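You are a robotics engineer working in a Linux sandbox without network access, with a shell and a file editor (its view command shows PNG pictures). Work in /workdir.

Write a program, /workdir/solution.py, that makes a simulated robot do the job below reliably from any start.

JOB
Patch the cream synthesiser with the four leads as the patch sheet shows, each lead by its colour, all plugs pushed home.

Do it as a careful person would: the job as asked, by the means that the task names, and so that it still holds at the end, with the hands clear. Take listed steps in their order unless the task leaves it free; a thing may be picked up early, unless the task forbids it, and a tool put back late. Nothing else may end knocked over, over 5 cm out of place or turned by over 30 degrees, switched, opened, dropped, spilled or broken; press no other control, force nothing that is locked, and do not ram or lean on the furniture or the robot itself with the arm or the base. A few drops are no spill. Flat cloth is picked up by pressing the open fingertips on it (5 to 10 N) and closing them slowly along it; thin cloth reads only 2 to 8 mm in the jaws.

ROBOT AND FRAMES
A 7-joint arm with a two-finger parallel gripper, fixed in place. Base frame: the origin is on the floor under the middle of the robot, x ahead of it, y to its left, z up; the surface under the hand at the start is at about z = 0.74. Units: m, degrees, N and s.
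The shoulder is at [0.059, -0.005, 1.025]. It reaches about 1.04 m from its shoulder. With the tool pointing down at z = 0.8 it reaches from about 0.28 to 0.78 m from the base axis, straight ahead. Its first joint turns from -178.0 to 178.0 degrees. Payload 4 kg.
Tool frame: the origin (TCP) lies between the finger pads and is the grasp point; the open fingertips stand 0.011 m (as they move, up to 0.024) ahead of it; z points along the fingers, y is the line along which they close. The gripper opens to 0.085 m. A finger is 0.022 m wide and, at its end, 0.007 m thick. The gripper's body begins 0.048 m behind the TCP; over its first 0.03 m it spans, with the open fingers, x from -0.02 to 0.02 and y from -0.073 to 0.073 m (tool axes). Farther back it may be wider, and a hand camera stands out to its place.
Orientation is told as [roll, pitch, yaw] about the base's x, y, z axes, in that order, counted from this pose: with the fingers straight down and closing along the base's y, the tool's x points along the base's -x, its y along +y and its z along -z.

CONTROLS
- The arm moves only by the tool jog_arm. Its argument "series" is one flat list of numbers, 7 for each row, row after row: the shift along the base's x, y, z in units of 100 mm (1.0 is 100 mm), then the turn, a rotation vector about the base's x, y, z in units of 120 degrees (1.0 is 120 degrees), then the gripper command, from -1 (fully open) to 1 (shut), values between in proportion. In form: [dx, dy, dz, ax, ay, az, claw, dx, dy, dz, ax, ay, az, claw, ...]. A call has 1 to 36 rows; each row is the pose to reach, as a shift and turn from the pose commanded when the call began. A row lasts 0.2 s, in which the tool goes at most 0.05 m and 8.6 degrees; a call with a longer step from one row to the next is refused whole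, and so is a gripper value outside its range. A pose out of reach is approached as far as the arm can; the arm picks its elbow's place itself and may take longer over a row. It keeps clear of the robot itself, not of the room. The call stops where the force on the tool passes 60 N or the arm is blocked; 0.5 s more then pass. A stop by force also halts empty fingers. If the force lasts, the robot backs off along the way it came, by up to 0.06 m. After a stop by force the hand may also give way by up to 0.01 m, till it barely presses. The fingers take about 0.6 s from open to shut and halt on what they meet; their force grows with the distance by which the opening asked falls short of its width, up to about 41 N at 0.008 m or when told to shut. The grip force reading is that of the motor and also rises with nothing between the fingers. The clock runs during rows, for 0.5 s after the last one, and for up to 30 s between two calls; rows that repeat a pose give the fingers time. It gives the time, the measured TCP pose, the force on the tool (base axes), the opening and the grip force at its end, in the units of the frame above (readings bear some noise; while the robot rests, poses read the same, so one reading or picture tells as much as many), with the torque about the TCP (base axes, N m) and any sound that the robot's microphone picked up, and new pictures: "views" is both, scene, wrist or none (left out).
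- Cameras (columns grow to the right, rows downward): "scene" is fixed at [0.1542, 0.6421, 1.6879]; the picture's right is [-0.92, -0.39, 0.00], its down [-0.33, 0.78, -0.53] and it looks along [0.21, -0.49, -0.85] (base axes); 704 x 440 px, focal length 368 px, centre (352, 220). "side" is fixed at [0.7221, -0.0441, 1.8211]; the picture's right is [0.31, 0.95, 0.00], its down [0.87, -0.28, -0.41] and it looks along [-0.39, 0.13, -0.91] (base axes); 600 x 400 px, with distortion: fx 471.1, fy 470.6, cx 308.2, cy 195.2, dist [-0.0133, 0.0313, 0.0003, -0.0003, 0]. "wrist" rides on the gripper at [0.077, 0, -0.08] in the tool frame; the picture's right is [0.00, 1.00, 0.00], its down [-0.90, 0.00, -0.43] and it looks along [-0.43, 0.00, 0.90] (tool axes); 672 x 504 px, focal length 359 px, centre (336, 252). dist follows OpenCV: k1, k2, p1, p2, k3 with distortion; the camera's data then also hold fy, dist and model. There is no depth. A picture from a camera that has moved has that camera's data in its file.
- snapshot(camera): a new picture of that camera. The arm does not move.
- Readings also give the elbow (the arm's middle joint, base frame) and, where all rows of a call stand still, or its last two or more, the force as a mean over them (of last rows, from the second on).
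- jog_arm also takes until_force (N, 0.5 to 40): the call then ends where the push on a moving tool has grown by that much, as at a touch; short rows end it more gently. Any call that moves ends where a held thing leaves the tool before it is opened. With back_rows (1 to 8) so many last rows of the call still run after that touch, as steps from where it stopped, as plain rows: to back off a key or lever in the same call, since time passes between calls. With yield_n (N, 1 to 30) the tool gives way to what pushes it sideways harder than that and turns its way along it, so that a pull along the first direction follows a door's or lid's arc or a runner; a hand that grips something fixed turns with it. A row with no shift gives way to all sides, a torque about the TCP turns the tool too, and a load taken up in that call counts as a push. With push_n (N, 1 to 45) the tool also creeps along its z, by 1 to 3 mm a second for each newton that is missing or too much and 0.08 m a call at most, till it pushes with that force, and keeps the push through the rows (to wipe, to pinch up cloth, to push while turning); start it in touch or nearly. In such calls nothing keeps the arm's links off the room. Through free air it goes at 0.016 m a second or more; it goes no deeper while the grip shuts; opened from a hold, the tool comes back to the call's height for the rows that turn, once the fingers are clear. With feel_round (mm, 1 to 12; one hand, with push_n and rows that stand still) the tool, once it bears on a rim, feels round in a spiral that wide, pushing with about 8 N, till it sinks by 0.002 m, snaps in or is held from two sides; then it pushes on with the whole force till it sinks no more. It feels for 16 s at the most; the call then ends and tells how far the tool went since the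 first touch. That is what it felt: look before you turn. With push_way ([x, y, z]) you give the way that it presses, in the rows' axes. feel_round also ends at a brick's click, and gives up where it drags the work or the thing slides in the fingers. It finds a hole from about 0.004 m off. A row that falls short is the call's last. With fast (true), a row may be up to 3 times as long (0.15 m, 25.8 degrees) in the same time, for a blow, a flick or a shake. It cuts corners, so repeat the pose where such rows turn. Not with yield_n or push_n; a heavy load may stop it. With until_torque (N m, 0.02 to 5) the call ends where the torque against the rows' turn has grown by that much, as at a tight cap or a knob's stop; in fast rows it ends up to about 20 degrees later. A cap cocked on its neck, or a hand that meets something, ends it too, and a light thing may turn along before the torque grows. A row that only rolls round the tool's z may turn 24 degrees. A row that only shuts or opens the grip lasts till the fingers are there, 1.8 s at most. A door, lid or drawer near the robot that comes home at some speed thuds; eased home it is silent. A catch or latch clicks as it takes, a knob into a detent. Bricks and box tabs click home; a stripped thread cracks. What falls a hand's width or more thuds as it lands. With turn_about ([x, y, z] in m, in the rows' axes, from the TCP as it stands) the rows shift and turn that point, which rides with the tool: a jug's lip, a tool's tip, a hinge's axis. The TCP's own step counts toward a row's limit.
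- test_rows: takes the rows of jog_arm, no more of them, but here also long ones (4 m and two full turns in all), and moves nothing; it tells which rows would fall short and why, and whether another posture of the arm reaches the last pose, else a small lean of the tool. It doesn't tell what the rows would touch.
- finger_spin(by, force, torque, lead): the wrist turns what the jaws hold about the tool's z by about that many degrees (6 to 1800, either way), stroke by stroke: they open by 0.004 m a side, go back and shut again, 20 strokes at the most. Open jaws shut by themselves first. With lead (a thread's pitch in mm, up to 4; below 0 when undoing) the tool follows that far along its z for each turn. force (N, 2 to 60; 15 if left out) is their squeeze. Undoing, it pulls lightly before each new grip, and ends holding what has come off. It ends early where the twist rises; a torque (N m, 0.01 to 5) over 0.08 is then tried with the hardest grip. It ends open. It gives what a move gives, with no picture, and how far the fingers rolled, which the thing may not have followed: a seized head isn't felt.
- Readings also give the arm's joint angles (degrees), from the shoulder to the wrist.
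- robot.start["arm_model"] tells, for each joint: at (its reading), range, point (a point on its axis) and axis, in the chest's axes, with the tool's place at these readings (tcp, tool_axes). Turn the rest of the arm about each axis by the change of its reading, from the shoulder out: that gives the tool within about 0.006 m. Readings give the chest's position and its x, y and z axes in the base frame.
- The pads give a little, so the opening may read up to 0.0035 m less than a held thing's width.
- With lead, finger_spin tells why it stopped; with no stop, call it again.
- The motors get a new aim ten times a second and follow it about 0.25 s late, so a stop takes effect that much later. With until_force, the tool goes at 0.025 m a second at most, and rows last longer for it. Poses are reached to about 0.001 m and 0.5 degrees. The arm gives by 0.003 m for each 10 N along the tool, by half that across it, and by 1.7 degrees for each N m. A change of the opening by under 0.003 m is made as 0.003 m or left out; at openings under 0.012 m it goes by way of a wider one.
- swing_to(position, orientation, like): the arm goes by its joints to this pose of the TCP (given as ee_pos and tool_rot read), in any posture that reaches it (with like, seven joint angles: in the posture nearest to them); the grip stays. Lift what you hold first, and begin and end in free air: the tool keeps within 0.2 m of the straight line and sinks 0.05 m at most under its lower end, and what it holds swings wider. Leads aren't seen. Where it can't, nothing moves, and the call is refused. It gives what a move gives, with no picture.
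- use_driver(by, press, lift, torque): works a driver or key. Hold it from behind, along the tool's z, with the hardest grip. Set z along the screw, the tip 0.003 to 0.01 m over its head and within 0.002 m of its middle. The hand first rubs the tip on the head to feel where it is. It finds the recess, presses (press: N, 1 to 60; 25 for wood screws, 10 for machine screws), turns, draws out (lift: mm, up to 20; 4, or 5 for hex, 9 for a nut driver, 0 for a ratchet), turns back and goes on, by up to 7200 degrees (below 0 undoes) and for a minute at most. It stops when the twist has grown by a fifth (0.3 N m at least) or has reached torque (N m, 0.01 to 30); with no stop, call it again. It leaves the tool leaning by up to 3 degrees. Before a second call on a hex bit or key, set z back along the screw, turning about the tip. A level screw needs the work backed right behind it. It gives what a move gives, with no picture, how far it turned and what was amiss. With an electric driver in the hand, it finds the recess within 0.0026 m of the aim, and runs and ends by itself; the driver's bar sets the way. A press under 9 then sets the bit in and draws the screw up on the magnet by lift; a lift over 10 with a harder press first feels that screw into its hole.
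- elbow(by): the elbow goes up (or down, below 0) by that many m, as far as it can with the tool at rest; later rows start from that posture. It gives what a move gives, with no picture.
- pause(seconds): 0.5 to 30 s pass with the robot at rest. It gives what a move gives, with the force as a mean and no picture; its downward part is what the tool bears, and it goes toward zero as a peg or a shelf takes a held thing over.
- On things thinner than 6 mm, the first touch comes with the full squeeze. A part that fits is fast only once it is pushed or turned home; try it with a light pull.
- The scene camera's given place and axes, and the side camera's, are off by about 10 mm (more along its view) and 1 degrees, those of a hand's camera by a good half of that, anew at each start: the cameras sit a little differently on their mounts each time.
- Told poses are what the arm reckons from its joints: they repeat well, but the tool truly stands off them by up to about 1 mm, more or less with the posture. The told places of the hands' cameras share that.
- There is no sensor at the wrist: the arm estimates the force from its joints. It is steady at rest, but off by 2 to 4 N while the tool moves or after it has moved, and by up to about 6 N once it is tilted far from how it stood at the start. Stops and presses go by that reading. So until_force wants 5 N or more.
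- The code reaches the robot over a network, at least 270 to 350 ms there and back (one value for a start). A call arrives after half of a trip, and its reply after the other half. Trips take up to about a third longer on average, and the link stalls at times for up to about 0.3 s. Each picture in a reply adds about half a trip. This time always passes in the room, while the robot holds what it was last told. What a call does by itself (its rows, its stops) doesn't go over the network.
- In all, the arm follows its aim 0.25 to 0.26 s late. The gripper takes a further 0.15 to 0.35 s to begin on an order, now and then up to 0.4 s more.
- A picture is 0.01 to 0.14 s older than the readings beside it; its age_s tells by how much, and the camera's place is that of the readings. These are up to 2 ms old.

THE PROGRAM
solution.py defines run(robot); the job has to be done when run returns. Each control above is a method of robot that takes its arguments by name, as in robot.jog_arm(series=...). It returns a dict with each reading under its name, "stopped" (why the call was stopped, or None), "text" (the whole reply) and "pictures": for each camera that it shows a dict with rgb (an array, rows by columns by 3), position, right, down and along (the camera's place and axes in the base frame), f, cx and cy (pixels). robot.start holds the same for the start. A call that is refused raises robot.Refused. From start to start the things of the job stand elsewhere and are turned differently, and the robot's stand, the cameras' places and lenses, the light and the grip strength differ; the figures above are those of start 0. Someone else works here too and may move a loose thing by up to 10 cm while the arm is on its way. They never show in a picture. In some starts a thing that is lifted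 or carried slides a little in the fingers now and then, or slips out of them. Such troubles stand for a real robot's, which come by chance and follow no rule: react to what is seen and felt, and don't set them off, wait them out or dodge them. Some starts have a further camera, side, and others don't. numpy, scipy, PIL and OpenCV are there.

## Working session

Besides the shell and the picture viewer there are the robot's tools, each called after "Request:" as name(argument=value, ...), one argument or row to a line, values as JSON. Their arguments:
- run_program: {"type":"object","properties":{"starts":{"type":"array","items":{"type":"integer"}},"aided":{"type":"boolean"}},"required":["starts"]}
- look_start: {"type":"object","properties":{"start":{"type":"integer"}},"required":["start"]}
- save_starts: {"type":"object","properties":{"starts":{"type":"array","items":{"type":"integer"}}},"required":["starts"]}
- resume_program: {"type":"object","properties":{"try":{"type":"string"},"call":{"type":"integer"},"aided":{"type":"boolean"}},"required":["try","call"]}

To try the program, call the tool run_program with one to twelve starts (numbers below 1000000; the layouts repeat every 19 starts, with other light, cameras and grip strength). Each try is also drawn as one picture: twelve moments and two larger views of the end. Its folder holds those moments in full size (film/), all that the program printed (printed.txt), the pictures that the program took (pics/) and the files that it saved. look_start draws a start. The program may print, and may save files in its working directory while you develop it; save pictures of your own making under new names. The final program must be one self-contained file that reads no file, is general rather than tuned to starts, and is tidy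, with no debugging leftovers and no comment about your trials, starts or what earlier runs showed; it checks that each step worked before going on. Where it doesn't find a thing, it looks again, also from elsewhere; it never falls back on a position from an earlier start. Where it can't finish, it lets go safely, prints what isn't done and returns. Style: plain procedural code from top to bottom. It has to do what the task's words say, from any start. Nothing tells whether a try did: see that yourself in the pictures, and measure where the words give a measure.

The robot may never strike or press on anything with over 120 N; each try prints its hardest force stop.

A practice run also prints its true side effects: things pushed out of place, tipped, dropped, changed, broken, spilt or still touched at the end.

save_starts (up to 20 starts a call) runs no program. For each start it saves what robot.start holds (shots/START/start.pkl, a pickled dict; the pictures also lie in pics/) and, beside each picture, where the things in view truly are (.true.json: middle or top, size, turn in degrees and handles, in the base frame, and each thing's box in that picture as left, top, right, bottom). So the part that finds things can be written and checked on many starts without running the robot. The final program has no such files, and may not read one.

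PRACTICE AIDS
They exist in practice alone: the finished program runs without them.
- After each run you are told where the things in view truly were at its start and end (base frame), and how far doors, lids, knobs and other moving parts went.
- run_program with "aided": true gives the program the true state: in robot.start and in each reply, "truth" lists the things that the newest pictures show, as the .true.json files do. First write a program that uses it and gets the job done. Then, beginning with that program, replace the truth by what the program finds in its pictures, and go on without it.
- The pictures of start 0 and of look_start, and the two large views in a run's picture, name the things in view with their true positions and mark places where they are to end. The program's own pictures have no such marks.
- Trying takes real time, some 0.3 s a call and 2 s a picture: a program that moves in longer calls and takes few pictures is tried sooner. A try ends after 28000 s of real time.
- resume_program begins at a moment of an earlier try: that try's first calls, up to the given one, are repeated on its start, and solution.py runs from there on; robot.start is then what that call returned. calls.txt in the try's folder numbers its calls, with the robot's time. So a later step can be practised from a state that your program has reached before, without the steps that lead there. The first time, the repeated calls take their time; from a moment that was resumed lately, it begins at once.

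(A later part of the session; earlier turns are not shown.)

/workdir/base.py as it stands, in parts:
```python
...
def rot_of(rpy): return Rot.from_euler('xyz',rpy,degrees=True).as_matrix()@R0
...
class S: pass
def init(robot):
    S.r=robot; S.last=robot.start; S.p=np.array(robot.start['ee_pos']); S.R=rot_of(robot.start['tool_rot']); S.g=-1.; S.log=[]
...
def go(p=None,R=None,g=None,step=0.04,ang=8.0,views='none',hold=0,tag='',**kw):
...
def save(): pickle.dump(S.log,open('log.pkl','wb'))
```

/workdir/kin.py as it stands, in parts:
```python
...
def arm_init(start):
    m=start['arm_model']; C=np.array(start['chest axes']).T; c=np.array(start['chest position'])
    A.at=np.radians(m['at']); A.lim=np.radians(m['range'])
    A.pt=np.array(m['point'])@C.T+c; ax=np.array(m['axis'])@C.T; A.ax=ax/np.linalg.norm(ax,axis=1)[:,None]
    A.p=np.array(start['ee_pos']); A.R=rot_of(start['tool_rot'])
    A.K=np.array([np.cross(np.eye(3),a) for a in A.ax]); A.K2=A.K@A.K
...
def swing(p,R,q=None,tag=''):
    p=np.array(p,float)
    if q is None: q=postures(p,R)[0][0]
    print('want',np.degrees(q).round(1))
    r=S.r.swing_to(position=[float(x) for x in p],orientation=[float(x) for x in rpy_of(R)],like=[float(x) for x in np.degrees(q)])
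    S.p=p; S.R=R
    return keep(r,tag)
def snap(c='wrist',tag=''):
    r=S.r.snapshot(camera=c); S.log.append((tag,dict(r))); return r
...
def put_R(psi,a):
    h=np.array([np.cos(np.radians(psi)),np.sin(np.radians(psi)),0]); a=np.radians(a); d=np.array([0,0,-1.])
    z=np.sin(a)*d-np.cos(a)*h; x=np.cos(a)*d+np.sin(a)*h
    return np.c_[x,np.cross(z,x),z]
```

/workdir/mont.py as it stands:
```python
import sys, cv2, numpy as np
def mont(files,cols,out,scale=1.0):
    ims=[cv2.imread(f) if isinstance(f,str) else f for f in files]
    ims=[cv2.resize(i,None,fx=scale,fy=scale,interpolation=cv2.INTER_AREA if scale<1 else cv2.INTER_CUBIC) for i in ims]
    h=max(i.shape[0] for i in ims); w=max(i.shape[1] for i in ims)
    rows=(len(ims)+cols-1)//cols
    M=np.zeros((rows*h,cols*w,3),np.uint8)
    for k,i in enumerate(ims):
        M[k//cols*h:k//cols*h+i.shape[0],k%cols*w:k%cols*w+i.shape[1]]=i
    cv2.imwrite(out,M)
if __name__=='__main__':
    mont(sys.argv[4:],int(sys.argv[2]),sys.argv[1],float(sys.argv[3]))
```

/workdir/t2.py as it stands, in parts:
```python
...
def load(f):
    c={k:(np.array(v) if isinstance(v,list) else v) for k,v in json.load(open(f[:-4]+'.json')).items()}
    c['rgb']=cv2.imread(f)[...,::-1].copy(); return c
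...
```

View /workdir/v/a.png

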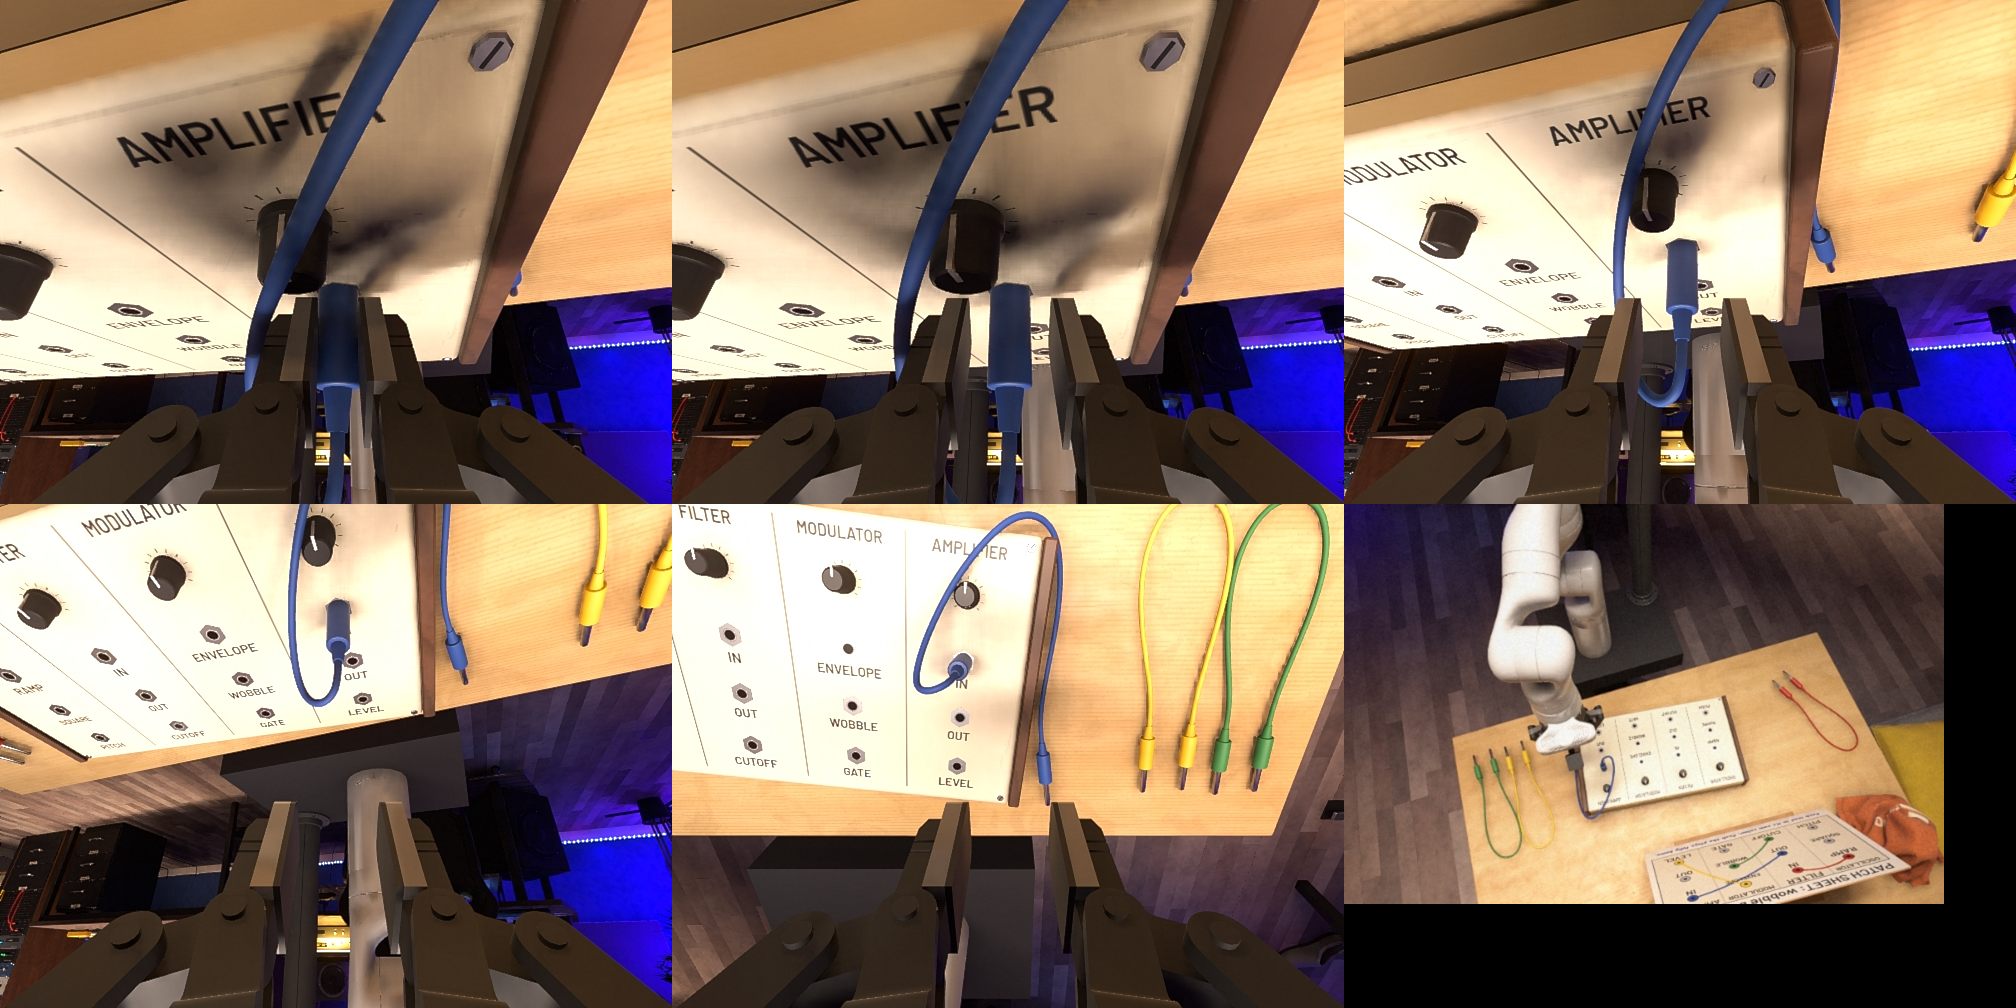

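Request:
save_starts(
  starts=[19,20,21,22,23,24,25,26,27,28,29,30,31,32,33,34,35,36,37,38],
)

```text
shots/19: start.pkl, pics/000_scene.true.json, pics/000_wrist.true.json, pics/000_side.true.json
shots/20: start.pkl, pics/000_scene.true.json, pics/000_wrist.true.json, pics/000_side.true.json
shots/21: start.pkl, pics/000_scene.true.json, pics/000_wrist.true.json, pics/000_side.true.json
shots/22: start.pkl, pics/000_scene.true.json, pics/000_wrist.true.json, pics/000_side.true.json
shots/23: start.pkl, pics/000_scene.true.json, pics/000_wrist.true.json, pics/000_side.true.json
shots/24: start.pkl, pics/000_scene.true.json, pics/000_wrist.true.json, pics/000_side.true.json
shots/25: start.pkl, pics/000_scene.true.json, pics/000_wrist.true.json, pics/000_side.true.json
shots/26: start.pkl, pics/000_scene.true.json, pics/000_wrist.true.json, pics/000_side.true.json
shots/27: start.pkl, pics/000_scene.true.json, pics/000_wrist.true.json, pics/000_side.true.json
shots/28: start.pkl, pics/000_scene.true.json, pics/000_wrist.true.json, pics/000_side.true.json
shots/29: start.pkl, pics/000_scene.true.json, pics/000_wrist.true.json, pics/000_side.true.json
shots/30: start.pkl, pics/000_scene.true.json, pics/000_wrist.true.json, pics/000_side.true.json
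shots/31: start.pkl, pics/000_scene.true.json, pics/000_wrist.true.json, pics/000_side.true.json
shots/32: start.pkl, pics/000_scene.true.json, pics/000_wrist.true.json, pics/000_side.true.json
shots/33: start.pkl, pics/000_scene.true.json, pics/000_wrist.true.json, pics/000_side.true.json
shots/34: start.pkl, pics/000_scene.true.json, pics/000_wrist.true.json, pics/000_side.true.json
shots/35: start.pkl, pics/000_scene.true.json, pics/000_wrist.true.json, pics/000_side.true.json
shots/36: start.pkl, pics/000_scene.true.json, pics/000_wrist.true.json, pics/000_side.true.json
shots/37: start.pkl, pics/000_scene.true.json, pics/000_wrist.true.json, pics/000_side.true.json
shots/38: start.pkl, pics/000_scene.true.json, pics/000_wrist.true.json, pics/000_side.true.json
```

```bash
cd /workdir; python3 mont.py v/a.png 5 0.6 $(for i in $(seq 9 38); do echo shots/$i/pics/000_wrist.png; done); python3 - <<'E'
import pickle,numpy as np
exec(open('base.py').read())
for i in range(39):
    s=pickle.load(open(f'shots/{i}/start.pkl','rb')); w=s['pictures']['wrist']; R=rot_of(s['tool_rot'])
    print(i,list(s['pictures']),w['rgb'].shape,w['f'],w['cx'],w['cy'],w.get('dist'),(R.T@(w['position']-s['ee_pos'])).round(4),(R.T@w['along']).round(3),s['ee_pos'],s['joint angles'])
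E
```

```text
0 ['scene', 'wrist', 'side'] (504, 672, 3) 359.4 336.0 252.0 None [ 0.0767  0.0008 -0.0803] [-0.432 -0.002  0.902] [0.3894, -0.1912, 1.1131] [-6.5, 9.3, 29.1, 84.9, -4.5, 87.0, -144.5]
1 ['scene', 'wrist', 'side'] (504, 672, 3) 359.4 336.0 252.0 None [ 0.077   0.0006 -0.0806] [-0.429  0.     0.903] [0.4253, 0.1746, 1.064] [0.2, 16.2, -33.6, 87.0, 9.0, 79.5, 145.6]
2 ['scene', 'wrist', 'side'] (504, 672, 3) 359.4 336.0 252.0 None [ 0.0774  0.0006 -0.0806] [-0.432 -0.002  0.902] [0.4155, -0.1967, 1.0746] [-1.9, 14.3, 35.9, 86.9, -8.4, 81.5, -141.8]
3 ['scene', 'wrist', 'side'] (504, 672, 3) 359.4 336.0 252.0 None [ 0.0772  0.0003 -0.0806] [-0.43   0.     0.903] [0.436, 0.2178, 1.0841] [11.2, 19.1, -27.1, 78.5, 8.5, 84.4, 142.0]
4 ['scene', 'wrist', 'side'] (504, 672, 3) 359.4 336.0 252.0 None [ 0.0772 -0.0003 -0.0807] [-0.43  -0.     0.903] [0.4754, 0.2637, 1.0104] [22.0, 27.7, -16.6, 78.0, 7.9, 75.4, 141.2]
5 ['scene', 'wrist', 'side'] (504, 672, 3) 359.4 336.0 252.0 None [ 0.0768 -0.0007 -0.0804] [-0.431  0.001  0.902] [0.4791, 0.1379, 1.0695] [-13.0, 24.6, -48.5, 79.3, 18.3, 84.0, 145.2]
6 ['scene', 'wrist', 'side'] (504, 672, 3) 359.4 336.0 252.0 None [ 0.0771  0.0004 -0.0803] [-0.431 -0.     0.903] [0.4455, 0.1236, 1.0105] [-18.8, 22.6, -51.1, 94.3, 18.4, 71.9, 144.0]
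7 ['scene', 'wrist', 'side'] (504, 672, 3) 359.4 336.0 252.0 None [ 0.0774  0.0008 -0.0805] [-0.429 -0.001  0.903] [0.4037, -0.2208, 1.1133] [-8.5, 13.6, 32.6, 80.2, -7.3, 88.2, -139.3]
8 ['scene', 'wrist', 'side'] (504, 672, 3) 359.4 336.0 252.0 None [ 0.0764 -0.0001 -0.0804] [-0.431 -0.001  0.902] [0.4371, 0.0759, 1.0879] [-40.2, 29.1, -82.6, 86.2, 28.9, 89.7, 138.5]
9 ['scene', 'wrist', 'side'] (504, 672, 3) 359.4 336.0 252.0 None [ 0.077   0.0003 -0.0807] [-0.43   0.     0.903] [0.4582, -0.0413, 1.1004] [122.2, -42.8, 77.5, 84.5, 42.9, 102.5, 142.3]
10 ['scene', 'wrist', 'side'] (504, 672, 3) 359.4 336.0 252.0 None [ 0.0765 -0.0007 -0.0806] [-0.43   0.001  0.903] [0.4393, 0.1354, 1.1031] [-24.9, 24.7, -68.9, 80.5, 22.9, 90.1, 137.9]
11 ['scene', 'wrist', 'side'] (504, 672, 3) 359.4 336.0 252.0 None [ 0.0765  0.0001 -0.0805] [-0.432  0.002  0.902] [0.4877, 0.2407, 1.0663] [15.6, 26.9, -23.2, 70.0, 10.3, 85.1, 142.6]
12 ['scene', 'wrist', 'side'] (504, 672, 3) 359.4 336.0 252.0 None [ 0.0776 -0.0004 -0.0799] [-0.429  0.     0.903] [0.4354, 0.1479, 1.0617] [-20.7, 23.4, -61.9, 87.1, 20.8, 81.9, 137.8]
13 ['scene', 'wrist', 'side'] (504, 672, 3) 359.4 336.0 252.0 None [ 0.0772 -0.0009 -0.0808] [-0.43   0.001  0.903] [0.3569, 0.3043, 1.0547] [41.5, 16.4, -5.5, 85.5, 1.6, 78.2, 132.9]
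14 ['scene', 'wrist', 'side'] (504, 672, 3) 359.4 336.0 252.0 None [ 0.0764  0.     -0.0804] [-0.431  0.001  0.902] [0.454, 0.0718, 1.0799] [-33.7, 23.5, -65.2, 84.8, 21.2, 85.2, 148.6]
15 ['scene', 'wrist', 'side'] (504, 672, 3) 359.4 336.0 252.0 None [ 0.0768  0.0006 -0.0807] [-0.43  -0.     0.903] [0.4593, 0.0216, 1.0988] [-45.4, 35.3, -88.6, 81.6, 35.5, 96.0, 141.5]
16 ['scene', 'wrist', 'side'] (504, 672, 3) 359.4 336.0 252.0 None [ 0.0765 -0.     -0.0807] [-0.43   0.     0.903] [0.4724, -0.1052, 1.0807] [9.2, 16.6, 32.7, 82.6, -8.8, 83.3, -156.5]
17 ['scene', 'wrist', 'side'] (504, 672, 3) 359.4 336.0 252.0 None [ 0.0775 -0.0004 -0.0806] [-0.432 -0.     0.902] [0.3687, 0.2946, 1.0119] [37.6, 18.3, -8.0, 91.0, 2.7, 70.8, 133.9]
18 ['scene', 'wrist', 'side'] (504, 672, 3) 359.4 336.0 252.0 None [ 0.0769 -0.0007 -0.0804] [-0.429  0.001  0.903] [0.386, -0.2495, 1.1129] [-15.3, 13.8, 29.9, 79.7, -6.8, 88.3, -135.3]
19 ['scene', 'wrist', 'side'] (504, 672, 3) 359.4 336.0 252.0 None [ 0.0766  0.0001 -0.0803] [-0.432  0.     0.902] [0.3891, -0.2453, 1.1113] [-14.0, 13.8, 30.7, 80.1, -7.0, 87.9, -135.8]
20 ['scene', 'wrist', 'side'] (504, 672, 3) 359.4 336.0 252.0 None [ 0.0768 -0.0008 -0.0806] [-0.43   0.     0.903] [0.4541, -0.0716, 1.0542] [10.2, 13.3, 26.6, 90.8, -6.1, 77.3, -162.9]
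21 ['scene', 'wrist', 'side'] (504, 672, 3) 359.4 336.0 252.0 None [ 0.0767 -0.0009 -0.0804] [-0.429  0.001  0.903] [0.4537, -0.0731, 1.1099] [4.9, 11.9, 20.1, 81.8, -4.0, 87.0, -165.0]
22 ['scene', 'wrist', 'side'] (504, 672, 3) 359.4 336.0 252.0 None [ 0.0774  0.0004 -0.0806] [-0.429  0.     0.903] [0.3342, -0.27, 1.0746] [-43.0, 10.2, 2.2, 89.8, -0.4, 79.9, -134.7]
23 ['scene', 'wrist', 'side'] (504, 672, 3) 359.4 336.0 252.0 None [ 0.0763 -0.0007 -0.0803] [-0.43   0.001  0.903] [0.4835, 0.1481, 1.0362] [-12.6, 27.7, -50.4, 82.6, 21.4, 79.7, 141.6]
24 ['scene', 'wrist', 'side'] (504, 672, 3) 359.4 336.0 252.0 None [ 0.0762  0.0004 -0.0802] [-0.431 -0.     0.902] [0.4382, 0.3197, 1.0725] [36.0, 26.0, -7.1, 68.2, 3.2, 86.1, 137.6]
25 ['scene', 'wrist', 'side'] (504, 672, 3) 359.4 336.0 252.0 None [ 0.0765  0.0002 -0.0804] [-0.43  -0.001  0.903] [0.5079, -0.0548, 1.0207] [21.4, 23.9, 42.7, 86.5, -16.4, 76.1, -157.2]
26 ['scene', 'wrist', 'side'] (504, 672, 3) 359.4 336.0 252.0 None [ 0.0769 -0.0006 -0.0805] [-0.43  -0.001  0.903] [0.3356, 0.3141, 1.0873] [48.1, 14.6, -0.5, 81.9, 0.1, 83.5, 131.4]
27 ['scene', 'wrist', 'side'] (504, 672, 3) 359.4 336.0 252.0 None [ 0.0777 -0.0005 -0.0804] [-0.433 -0.001  0.902] [0.4303, -0.0497, 1.1004] [52.9, 29.6, 98.0, 89.2, -29.4, 94.6, -136.3]
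28 ['scene', 'wrist', 'side'] (504, 672, 3) 359.4 336.0 252.0 None [ 0.076   0.0003 -0.0805] [-0.429 -0.002  0.903] [0.434, -0.1512, 1.0497] [16.4, 17.1, 51.9, 91.5, -13.7, 78.2, -142.8]
29 ['scene', 'wrist', 'side'] (504, 672, 3) 359.4 336.0 252.0 None [ 0.0765 -0.0005 -0.0804] [-0.43   0.001  0.903] [0.4998, -0.2131, 1.0032] [-3.5, 28.8, 36.4, 81.0, -17.1, 75.7, -139.3]
30 ['scene', 'wrist', 'side'] (504, 672, 3) 359.4 336.0 252.0 None [ 0.0762  0.0006 -0.0806] [-0.431  0.001  0.902] [0.4929, -0.0719, 1.0805] [12.1, 18.6, 31.3, 79.8, -9.5, 84.4, -161.0]
31 ['scene', 'wrist', 'side'] (504, 672, 3) 359.4 336.0 252.0 None [ 0.0765 -0.0005 -0.0804] [-0.431  0.     0.902] [0.3688, -0.2721, 1.0329] [-34.4, 15.1, 9.4, 91.4, -2.5, 73.7, -135.8]
32 ['scene', 'wrist', 'side'] (504, 672, 3) 359.4 336.0 252.0 None [ 0.0773  0.0006 -0.0804] [-0.429  0.002  0.903] [0.4409, -0.1581, 1.1001] [-2.3, 14.0, 27.2, 81.6, -6.3, 86.0, -150.7]
33 ['scene', 'wrist', 'side'] (504, 672, 3) 359.4 336.0 252.0 None [ 0.0767 -0.0005 -0.0807] [-0.429 -0.     0.903] [0.42, 0.1868, 1.0231] [-1.2, 18.9, -38.6, 92.6, 12.2, 72.8, 140.5]
34 ['scene', 'wrist', 'side'] (504, 672, 3) 359.4 336.0 252.0 None [ 0.0762  0.0001 -0.0807] [-0.43   0.001  0.903] [0.4466, 0.3093, 1.0472] [33.6, 26.3, -8.1, 72.3, 3.6, 81.6, 138.6]
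35 ['scene', 'wrist', 'side'] (504, 672, 3) 359.4 336.0 252.0 None [ 0.0762  0.0003 -0.0803] [-0.432 -0.001  0.902] [0.3521, 0.2951, 1.0982] [43.7, 14.1, -1.8, 80.5, 0.4, 85.4, 134.5]
36 ['scene', 'wrist', 'side'] (504, 672, 3) 359.4 336.0 252.0 None [ 0.0775 -0.0007 -0.0803] [-0.432  0.001  0.902] [0.4691, -0.2743, 1.017] [-17.0, 27.5, 27.6, 78.2, -12.6, 77.3, -135.1]
37 ['scene', 'wrist', 'side'] (504, 672, 3) 359.4 336.0 252.0 None [ 0.0776  0.0004 -0.0806] [-0.431  0.001  0.902] [0.4639, -0.283, 1.0545] [-17.5, 26.7, 29.5, 72.7, -12.9, 83.8, -134.2]
38 ['scene', 'wrist', 'side'] (504, 672, 3) 359.4 336.0 252.0 None [ 0.0775  0.0007 -0.0807] [-0.43   0.001  0.903] [0.4599, -0.0203, 1.0669] [124.3, -44.0, 79.4, 89.9, 43.6, 97.3, 138.1]
```

View /workdir/v/a.png

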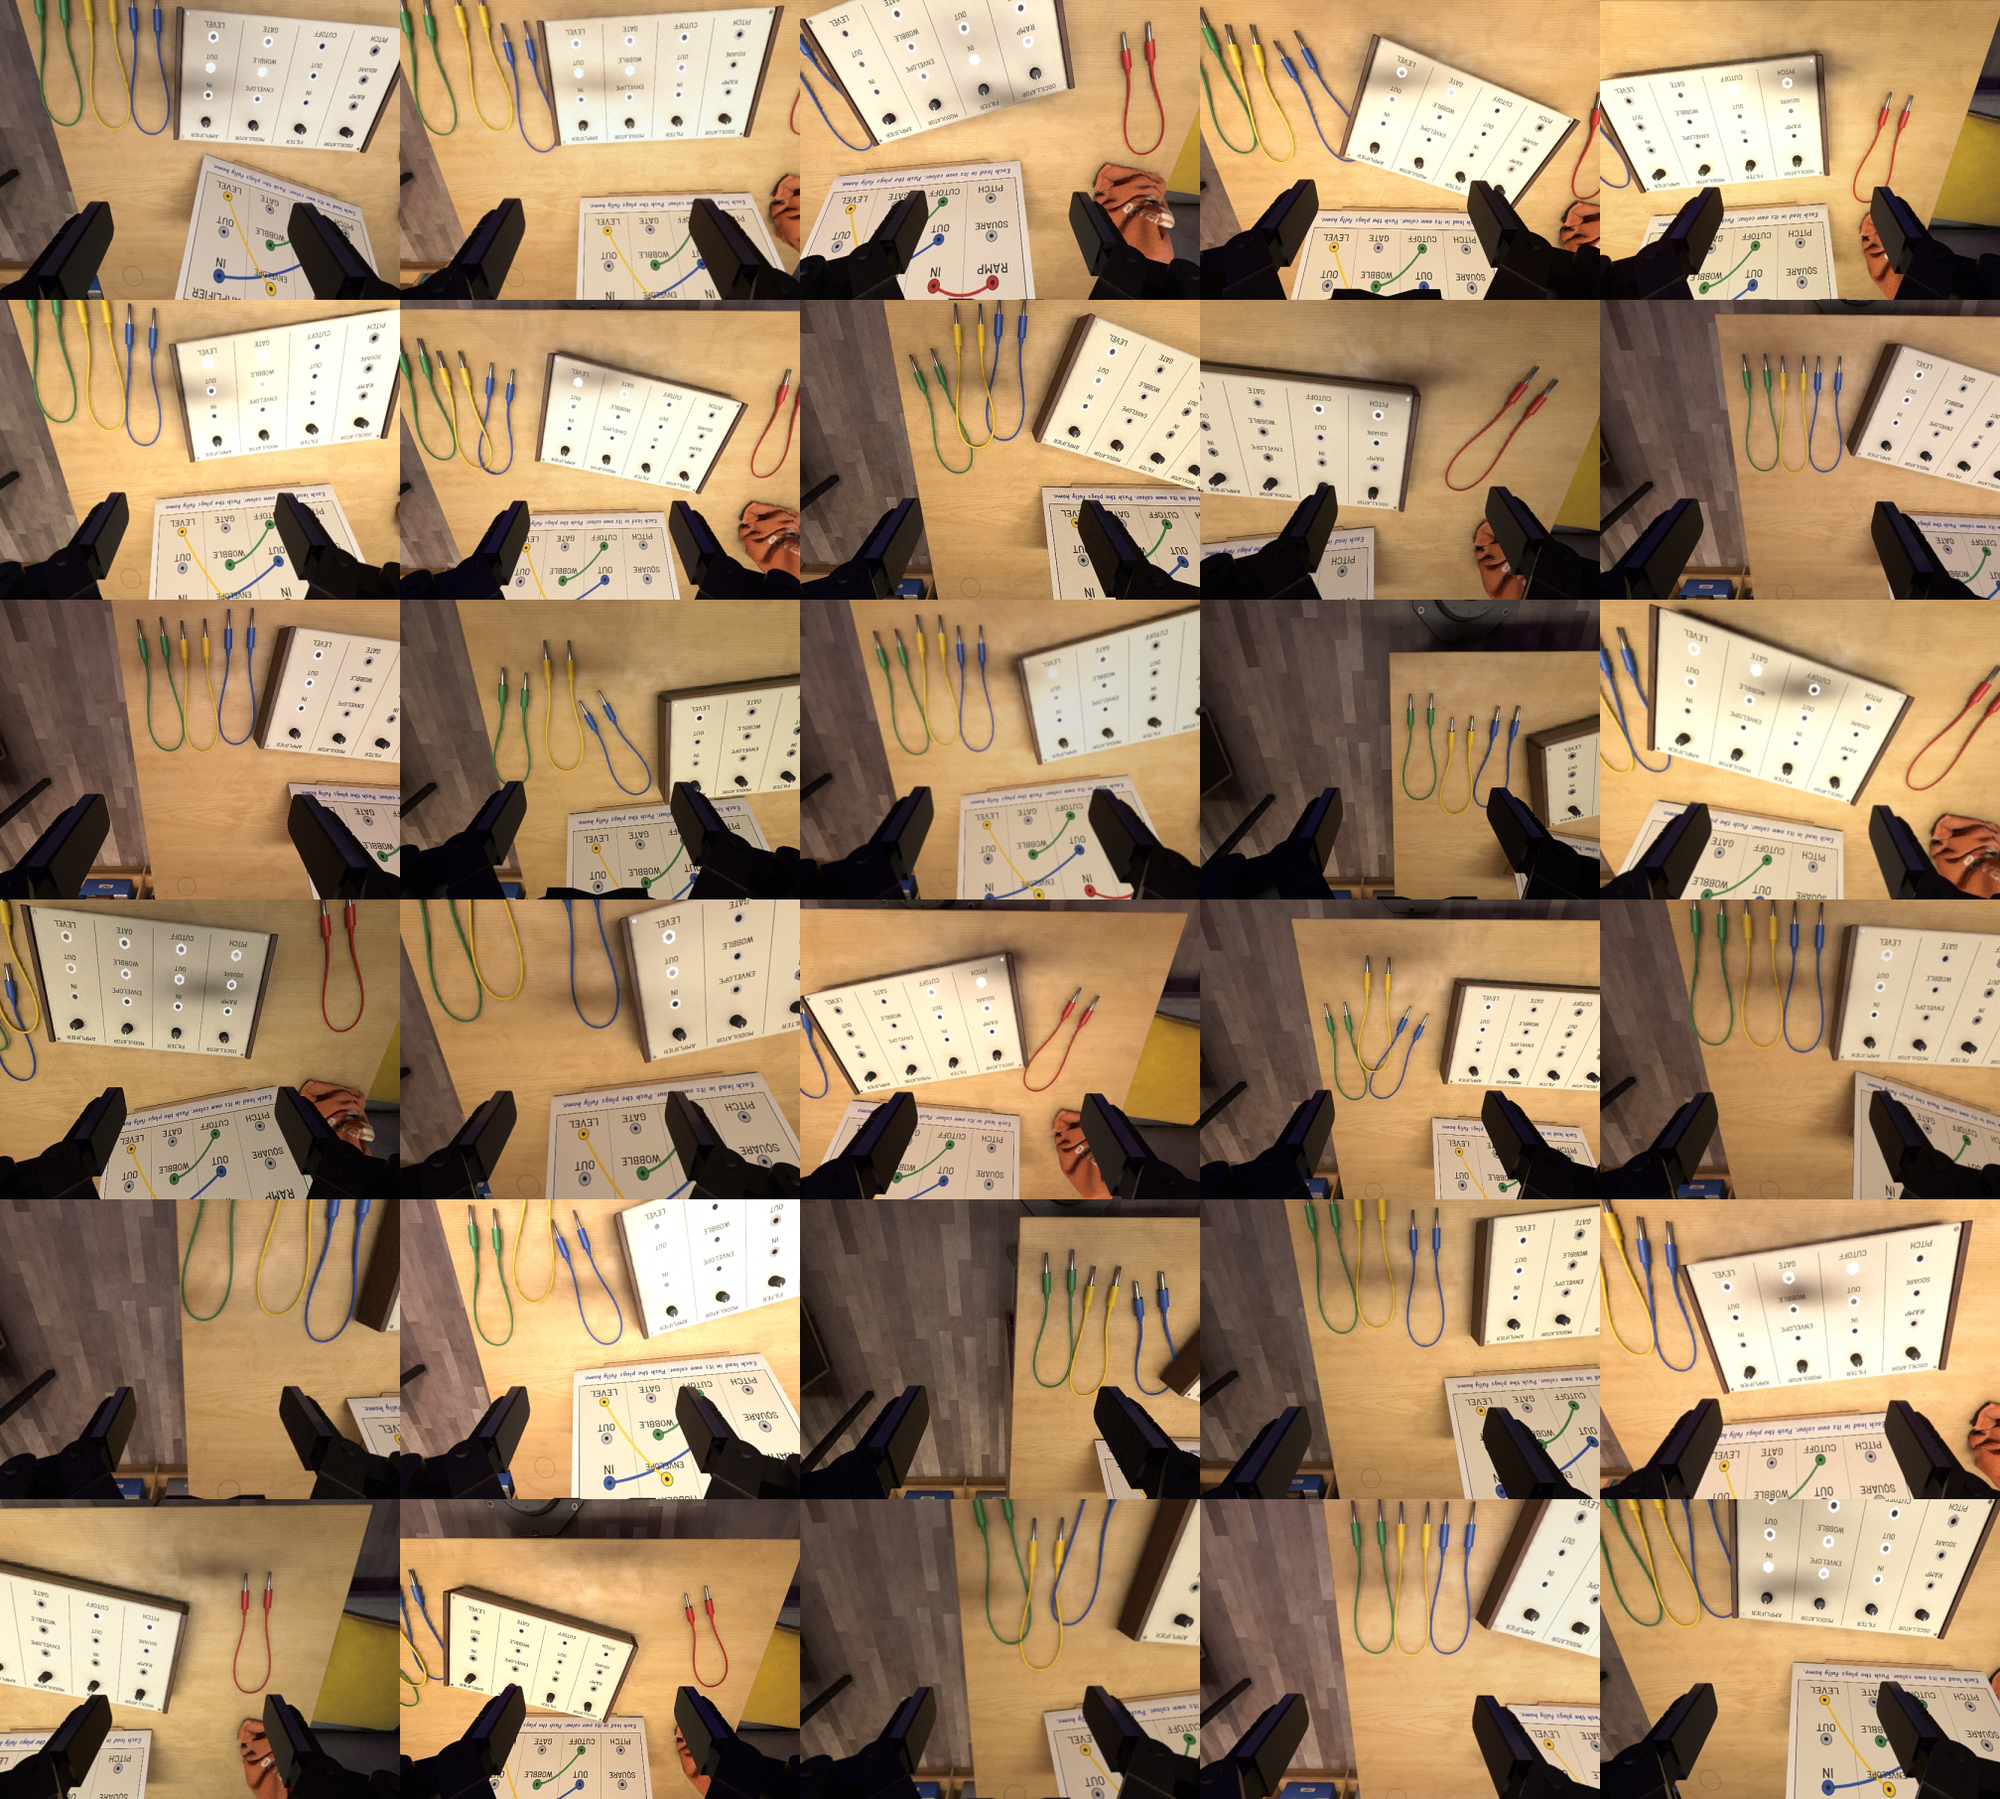

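```bash
cd /workdir; cat > t3.py <<'E'
import json,pickle,numpy as np,cv2
def truth(i):
    T={}
    for c in ['scene','wrist','side']:
        for t in json.load(open(f'shots/{i}/pics/000_{c}.true.json'))['things']: T[(t['name'],tuple(t['centre']))]=t
    return list(T.values())
if __name__=='__main__':
  for i in [0,19,38,3,22,12,31]:
    print(i,[(t['name'][:6],t['centre'][:2]) for t in truth(i) if 'plug' in t['name'] or t['name']=='patch synthesiser'])
  from mont import mont
  ims=[]
  for i in [0,7,9,14,17,19,20,24,30,31,35,36]:
    im=cv2.imread(f'shots/{i}/pics/000_wrist.png').astype(np.float32)[:330]; im=cv2.GaussianBlur(im,(0,0),0.8)
    L=np.log(im+6); a=L[...,2]-L[...,1]; b=L[...,1]-L[...,0]
    H,_,_=np.histogram2d(b.ravel(),a.ravel(),bins=(330,330),range=((-1.1,2.2),(-1.1,2.2)))
    v=cv2.applyColorMap(np.uint8(np.clip(np.log1p(H)*50,0,255)),cv2.COLORMAP_INFERNO)
    for k in (10,60,110,160,210,260,310): v[k,::4]=200; v[::4,k]=200
    cv2.putText(v,str(i),(5,20),0,0.7,(255,255,255),2)
    ims.append(v)
  mont(ims,4,'v/a.png',1.4)
E
python3 t3.py
```

```text
0 [('red pa', [0.344, 0.417]), ('red pa', [0.328, 0.454]), ('blue p', [0.296, -0.196]), ('blue p', [0.295, -0.156]), ('yellow', [0.313, -0.276]), ('yellow', [0.31, -0.236]), ('green ', [0.311, -0.351]), ('green ', [0.308, -0.311]), ('patch ', [0.415, 0.064])]
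19 [('red pa', [0.344, 0.418]), ('red pa', [0.328, 0.455]), ('blue p', [0.297, -0.196]), ('blue p', [0.295, -0.156]), ('yellow', [0.313, -0.276]), ('yellow', [0.31, -0.236]), ('green ', [0.311, -0.351]), ('green ', [0.308, -0.311])]
38 [('red pa', [0.344, 0.418]), ('red pa', [0.328, 0.455]), ('blue p', [0.297, -0.196]), ('blue p', [0.295, -0.156]), ('yellow', [0.313, -0.276]), ('yellow', [0.31, -0.236]), ('green ', [0.311, -0.351]), ('green ', [0.308, -0.311]), ('patch ', [0.415, 0.064])]
3 [('red pa', [0.48, 0.516]), ('red pa', [0.467, 0.554]), ('blue p', [0.394, -0.086]), ('blue p', [0.394, -0.046]), ('yellow', [0.416, -0.173]), ('yellow', [0.414, -0.133]), ('green ', [0.37, -0.259]), ('green ', [0.369, -0.219]), ('patch ', [0.467, 0.191])]
22 [('red pa', [0.48, 0.516]), ('red pa', [0.467, 0.554]), ('blue p', [0.394, -0.086]), ('blue p', [0.394, -0.046]), ('yellow', [0.416, -0.173]), ('yellow', [0.414, -0.133]), ('green ', [0.37, -0.259]), ('green ', [0.369, -0.219])]
12 [('red pa', [0.467, 0.531]), ('red pa', [0.459, 0.57]), ('blue p', [0.384, -0.044]), ('blue p', [0.369, -0.007]), ('yellow', [0.364, -0.13]), ('yellow', [0.364, -0.09]), ('green ', [0.344, -0.204]), ('green ', [0.34, -0.164]), ('patch ', [0.504, 0.251])]
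31 [('red pa', [0.467, 0.531]), ('red pa', [0.459, 0.57]), ('blue p', [0.384, -0.044]), ('blue p', [0.369, -0.007]), ('yellow', [0.364, -0.13]), ('yellow', [0.364, -0.09]), ('green ', [0.344, -0.204]), ('green ', [0.34, -0.164])]
```

View /workdir/v/a.png

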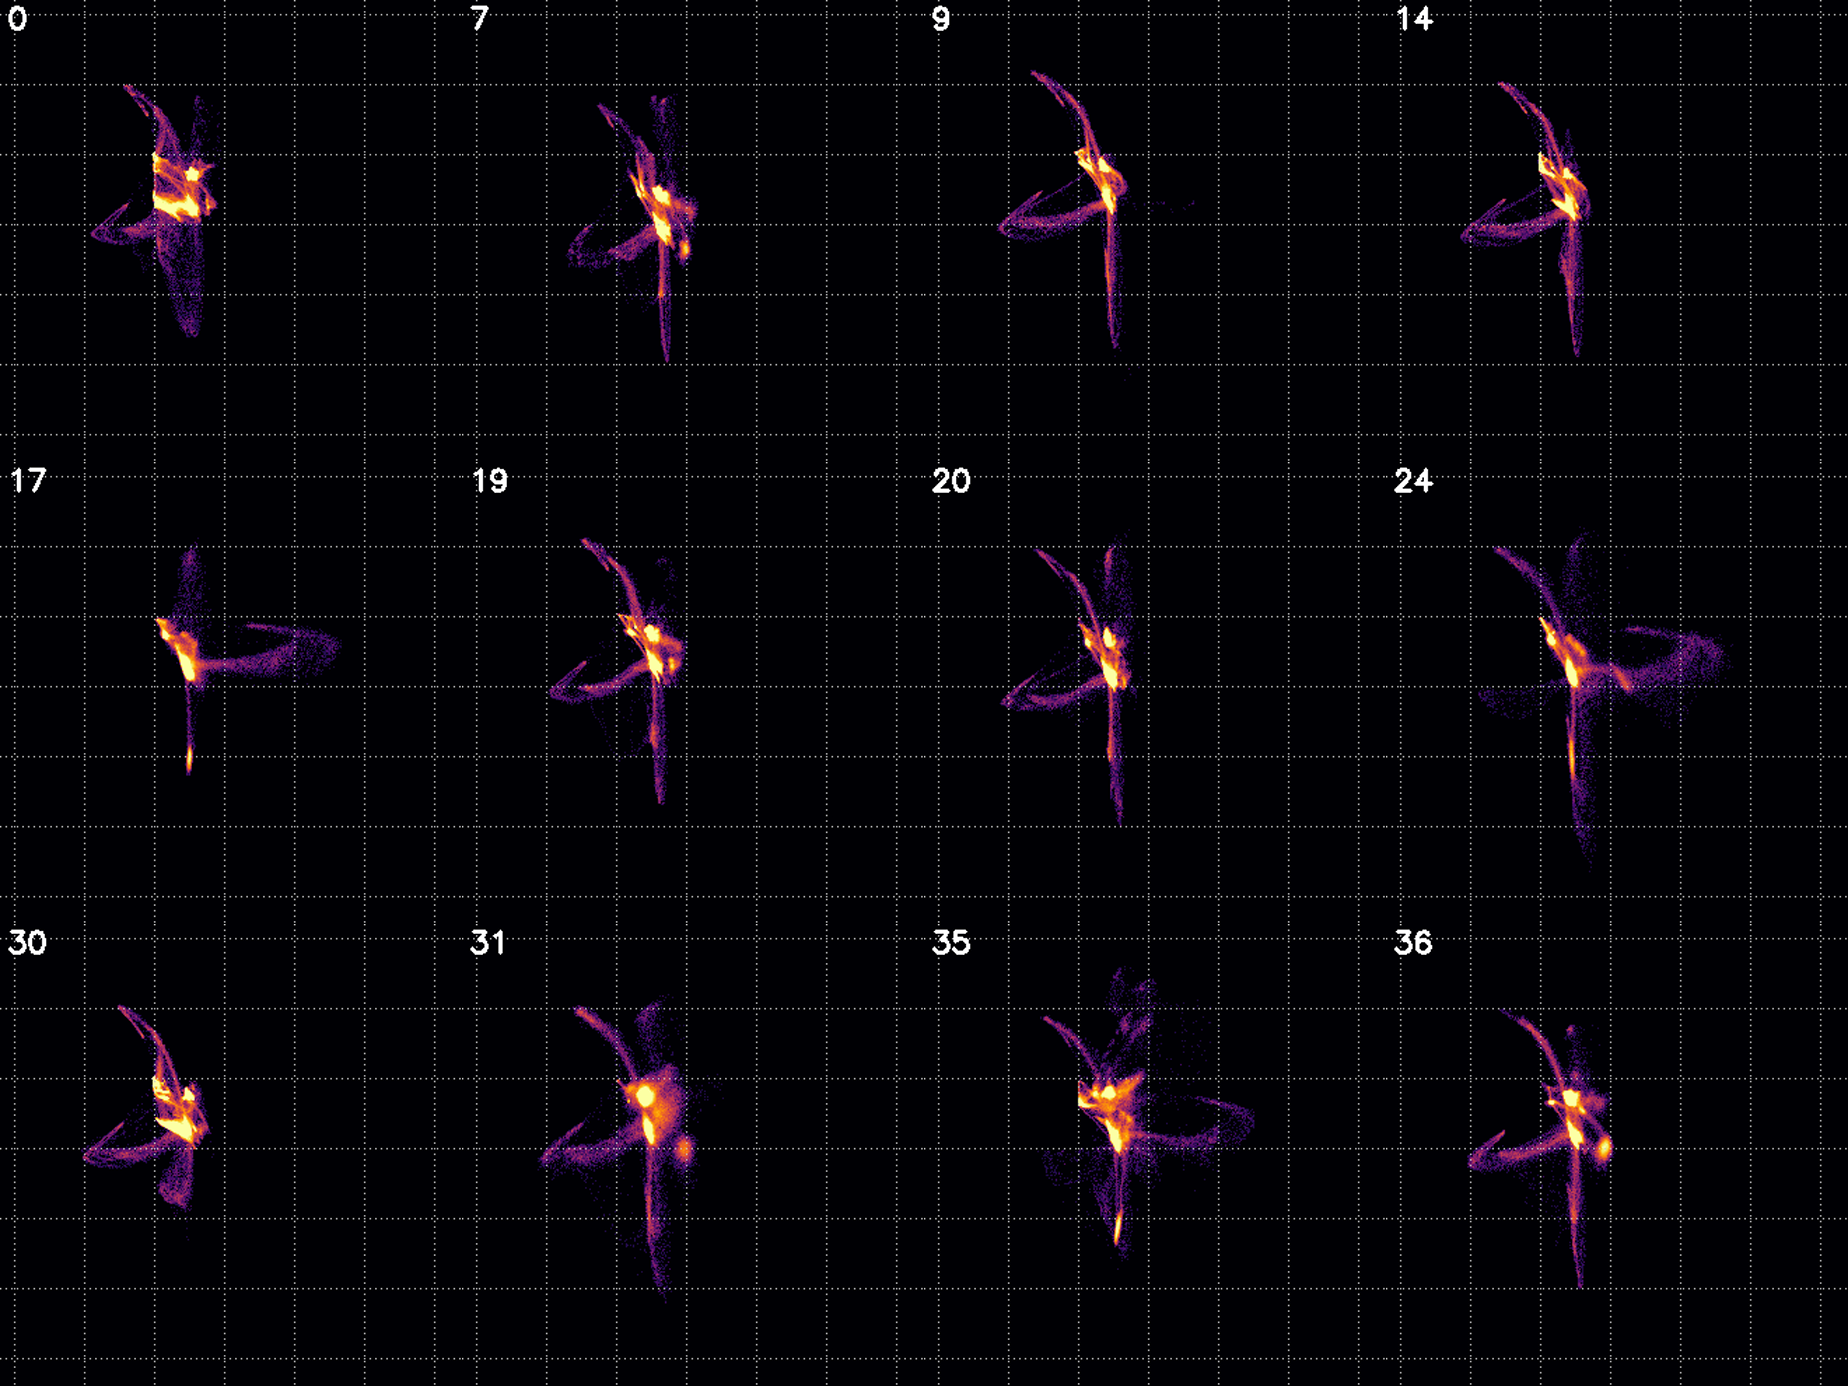

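```bash
cd /workdir; cat > e5.py <<'E'
CAM=np.array([0.077,0,-0.0805])
def view(T,D,psi,a,off=17.5):
    R=put_R(psi,a); ray=R@[-np.sin(np.radians(off)),0,np.cos(np.radians(off))]
    return np.array(T)-D*ray-R@CAM,R
def run(robot):
    init(robot); arm_init(robot.start)
    go([S.p[0],S.p[1],1.17])
    swing(*view([0.52,0.12,0.74],0.62,0,112)); r=snap(tag='over')
    k=[t['centre'] for t in r['truth'] if 'knob' in t['name']]; s=[t['centre'] for t in r['truth'] if t['name']=='patch synthesiser']
    C=np.array(s[0] if s else np.mean(k,0)-[0.064,0,0]); C[2]=0.798
    swing(*view([0.74,C[1],0.86],0.45,0,145)); snap(tag='sheet')
    for psi,a in [(0,108),(60,85),(-10,70),(-60,100)]:
        p,R=view(C-[0.02,0,0],0.27,psi,a)
        try: swing(p,R); snap(tag='cal')
        except Exception as e: print('no',repr(e))
    save()
E
cat base.py kin.py e5.py > solution.py
```

```text
(no output)
```

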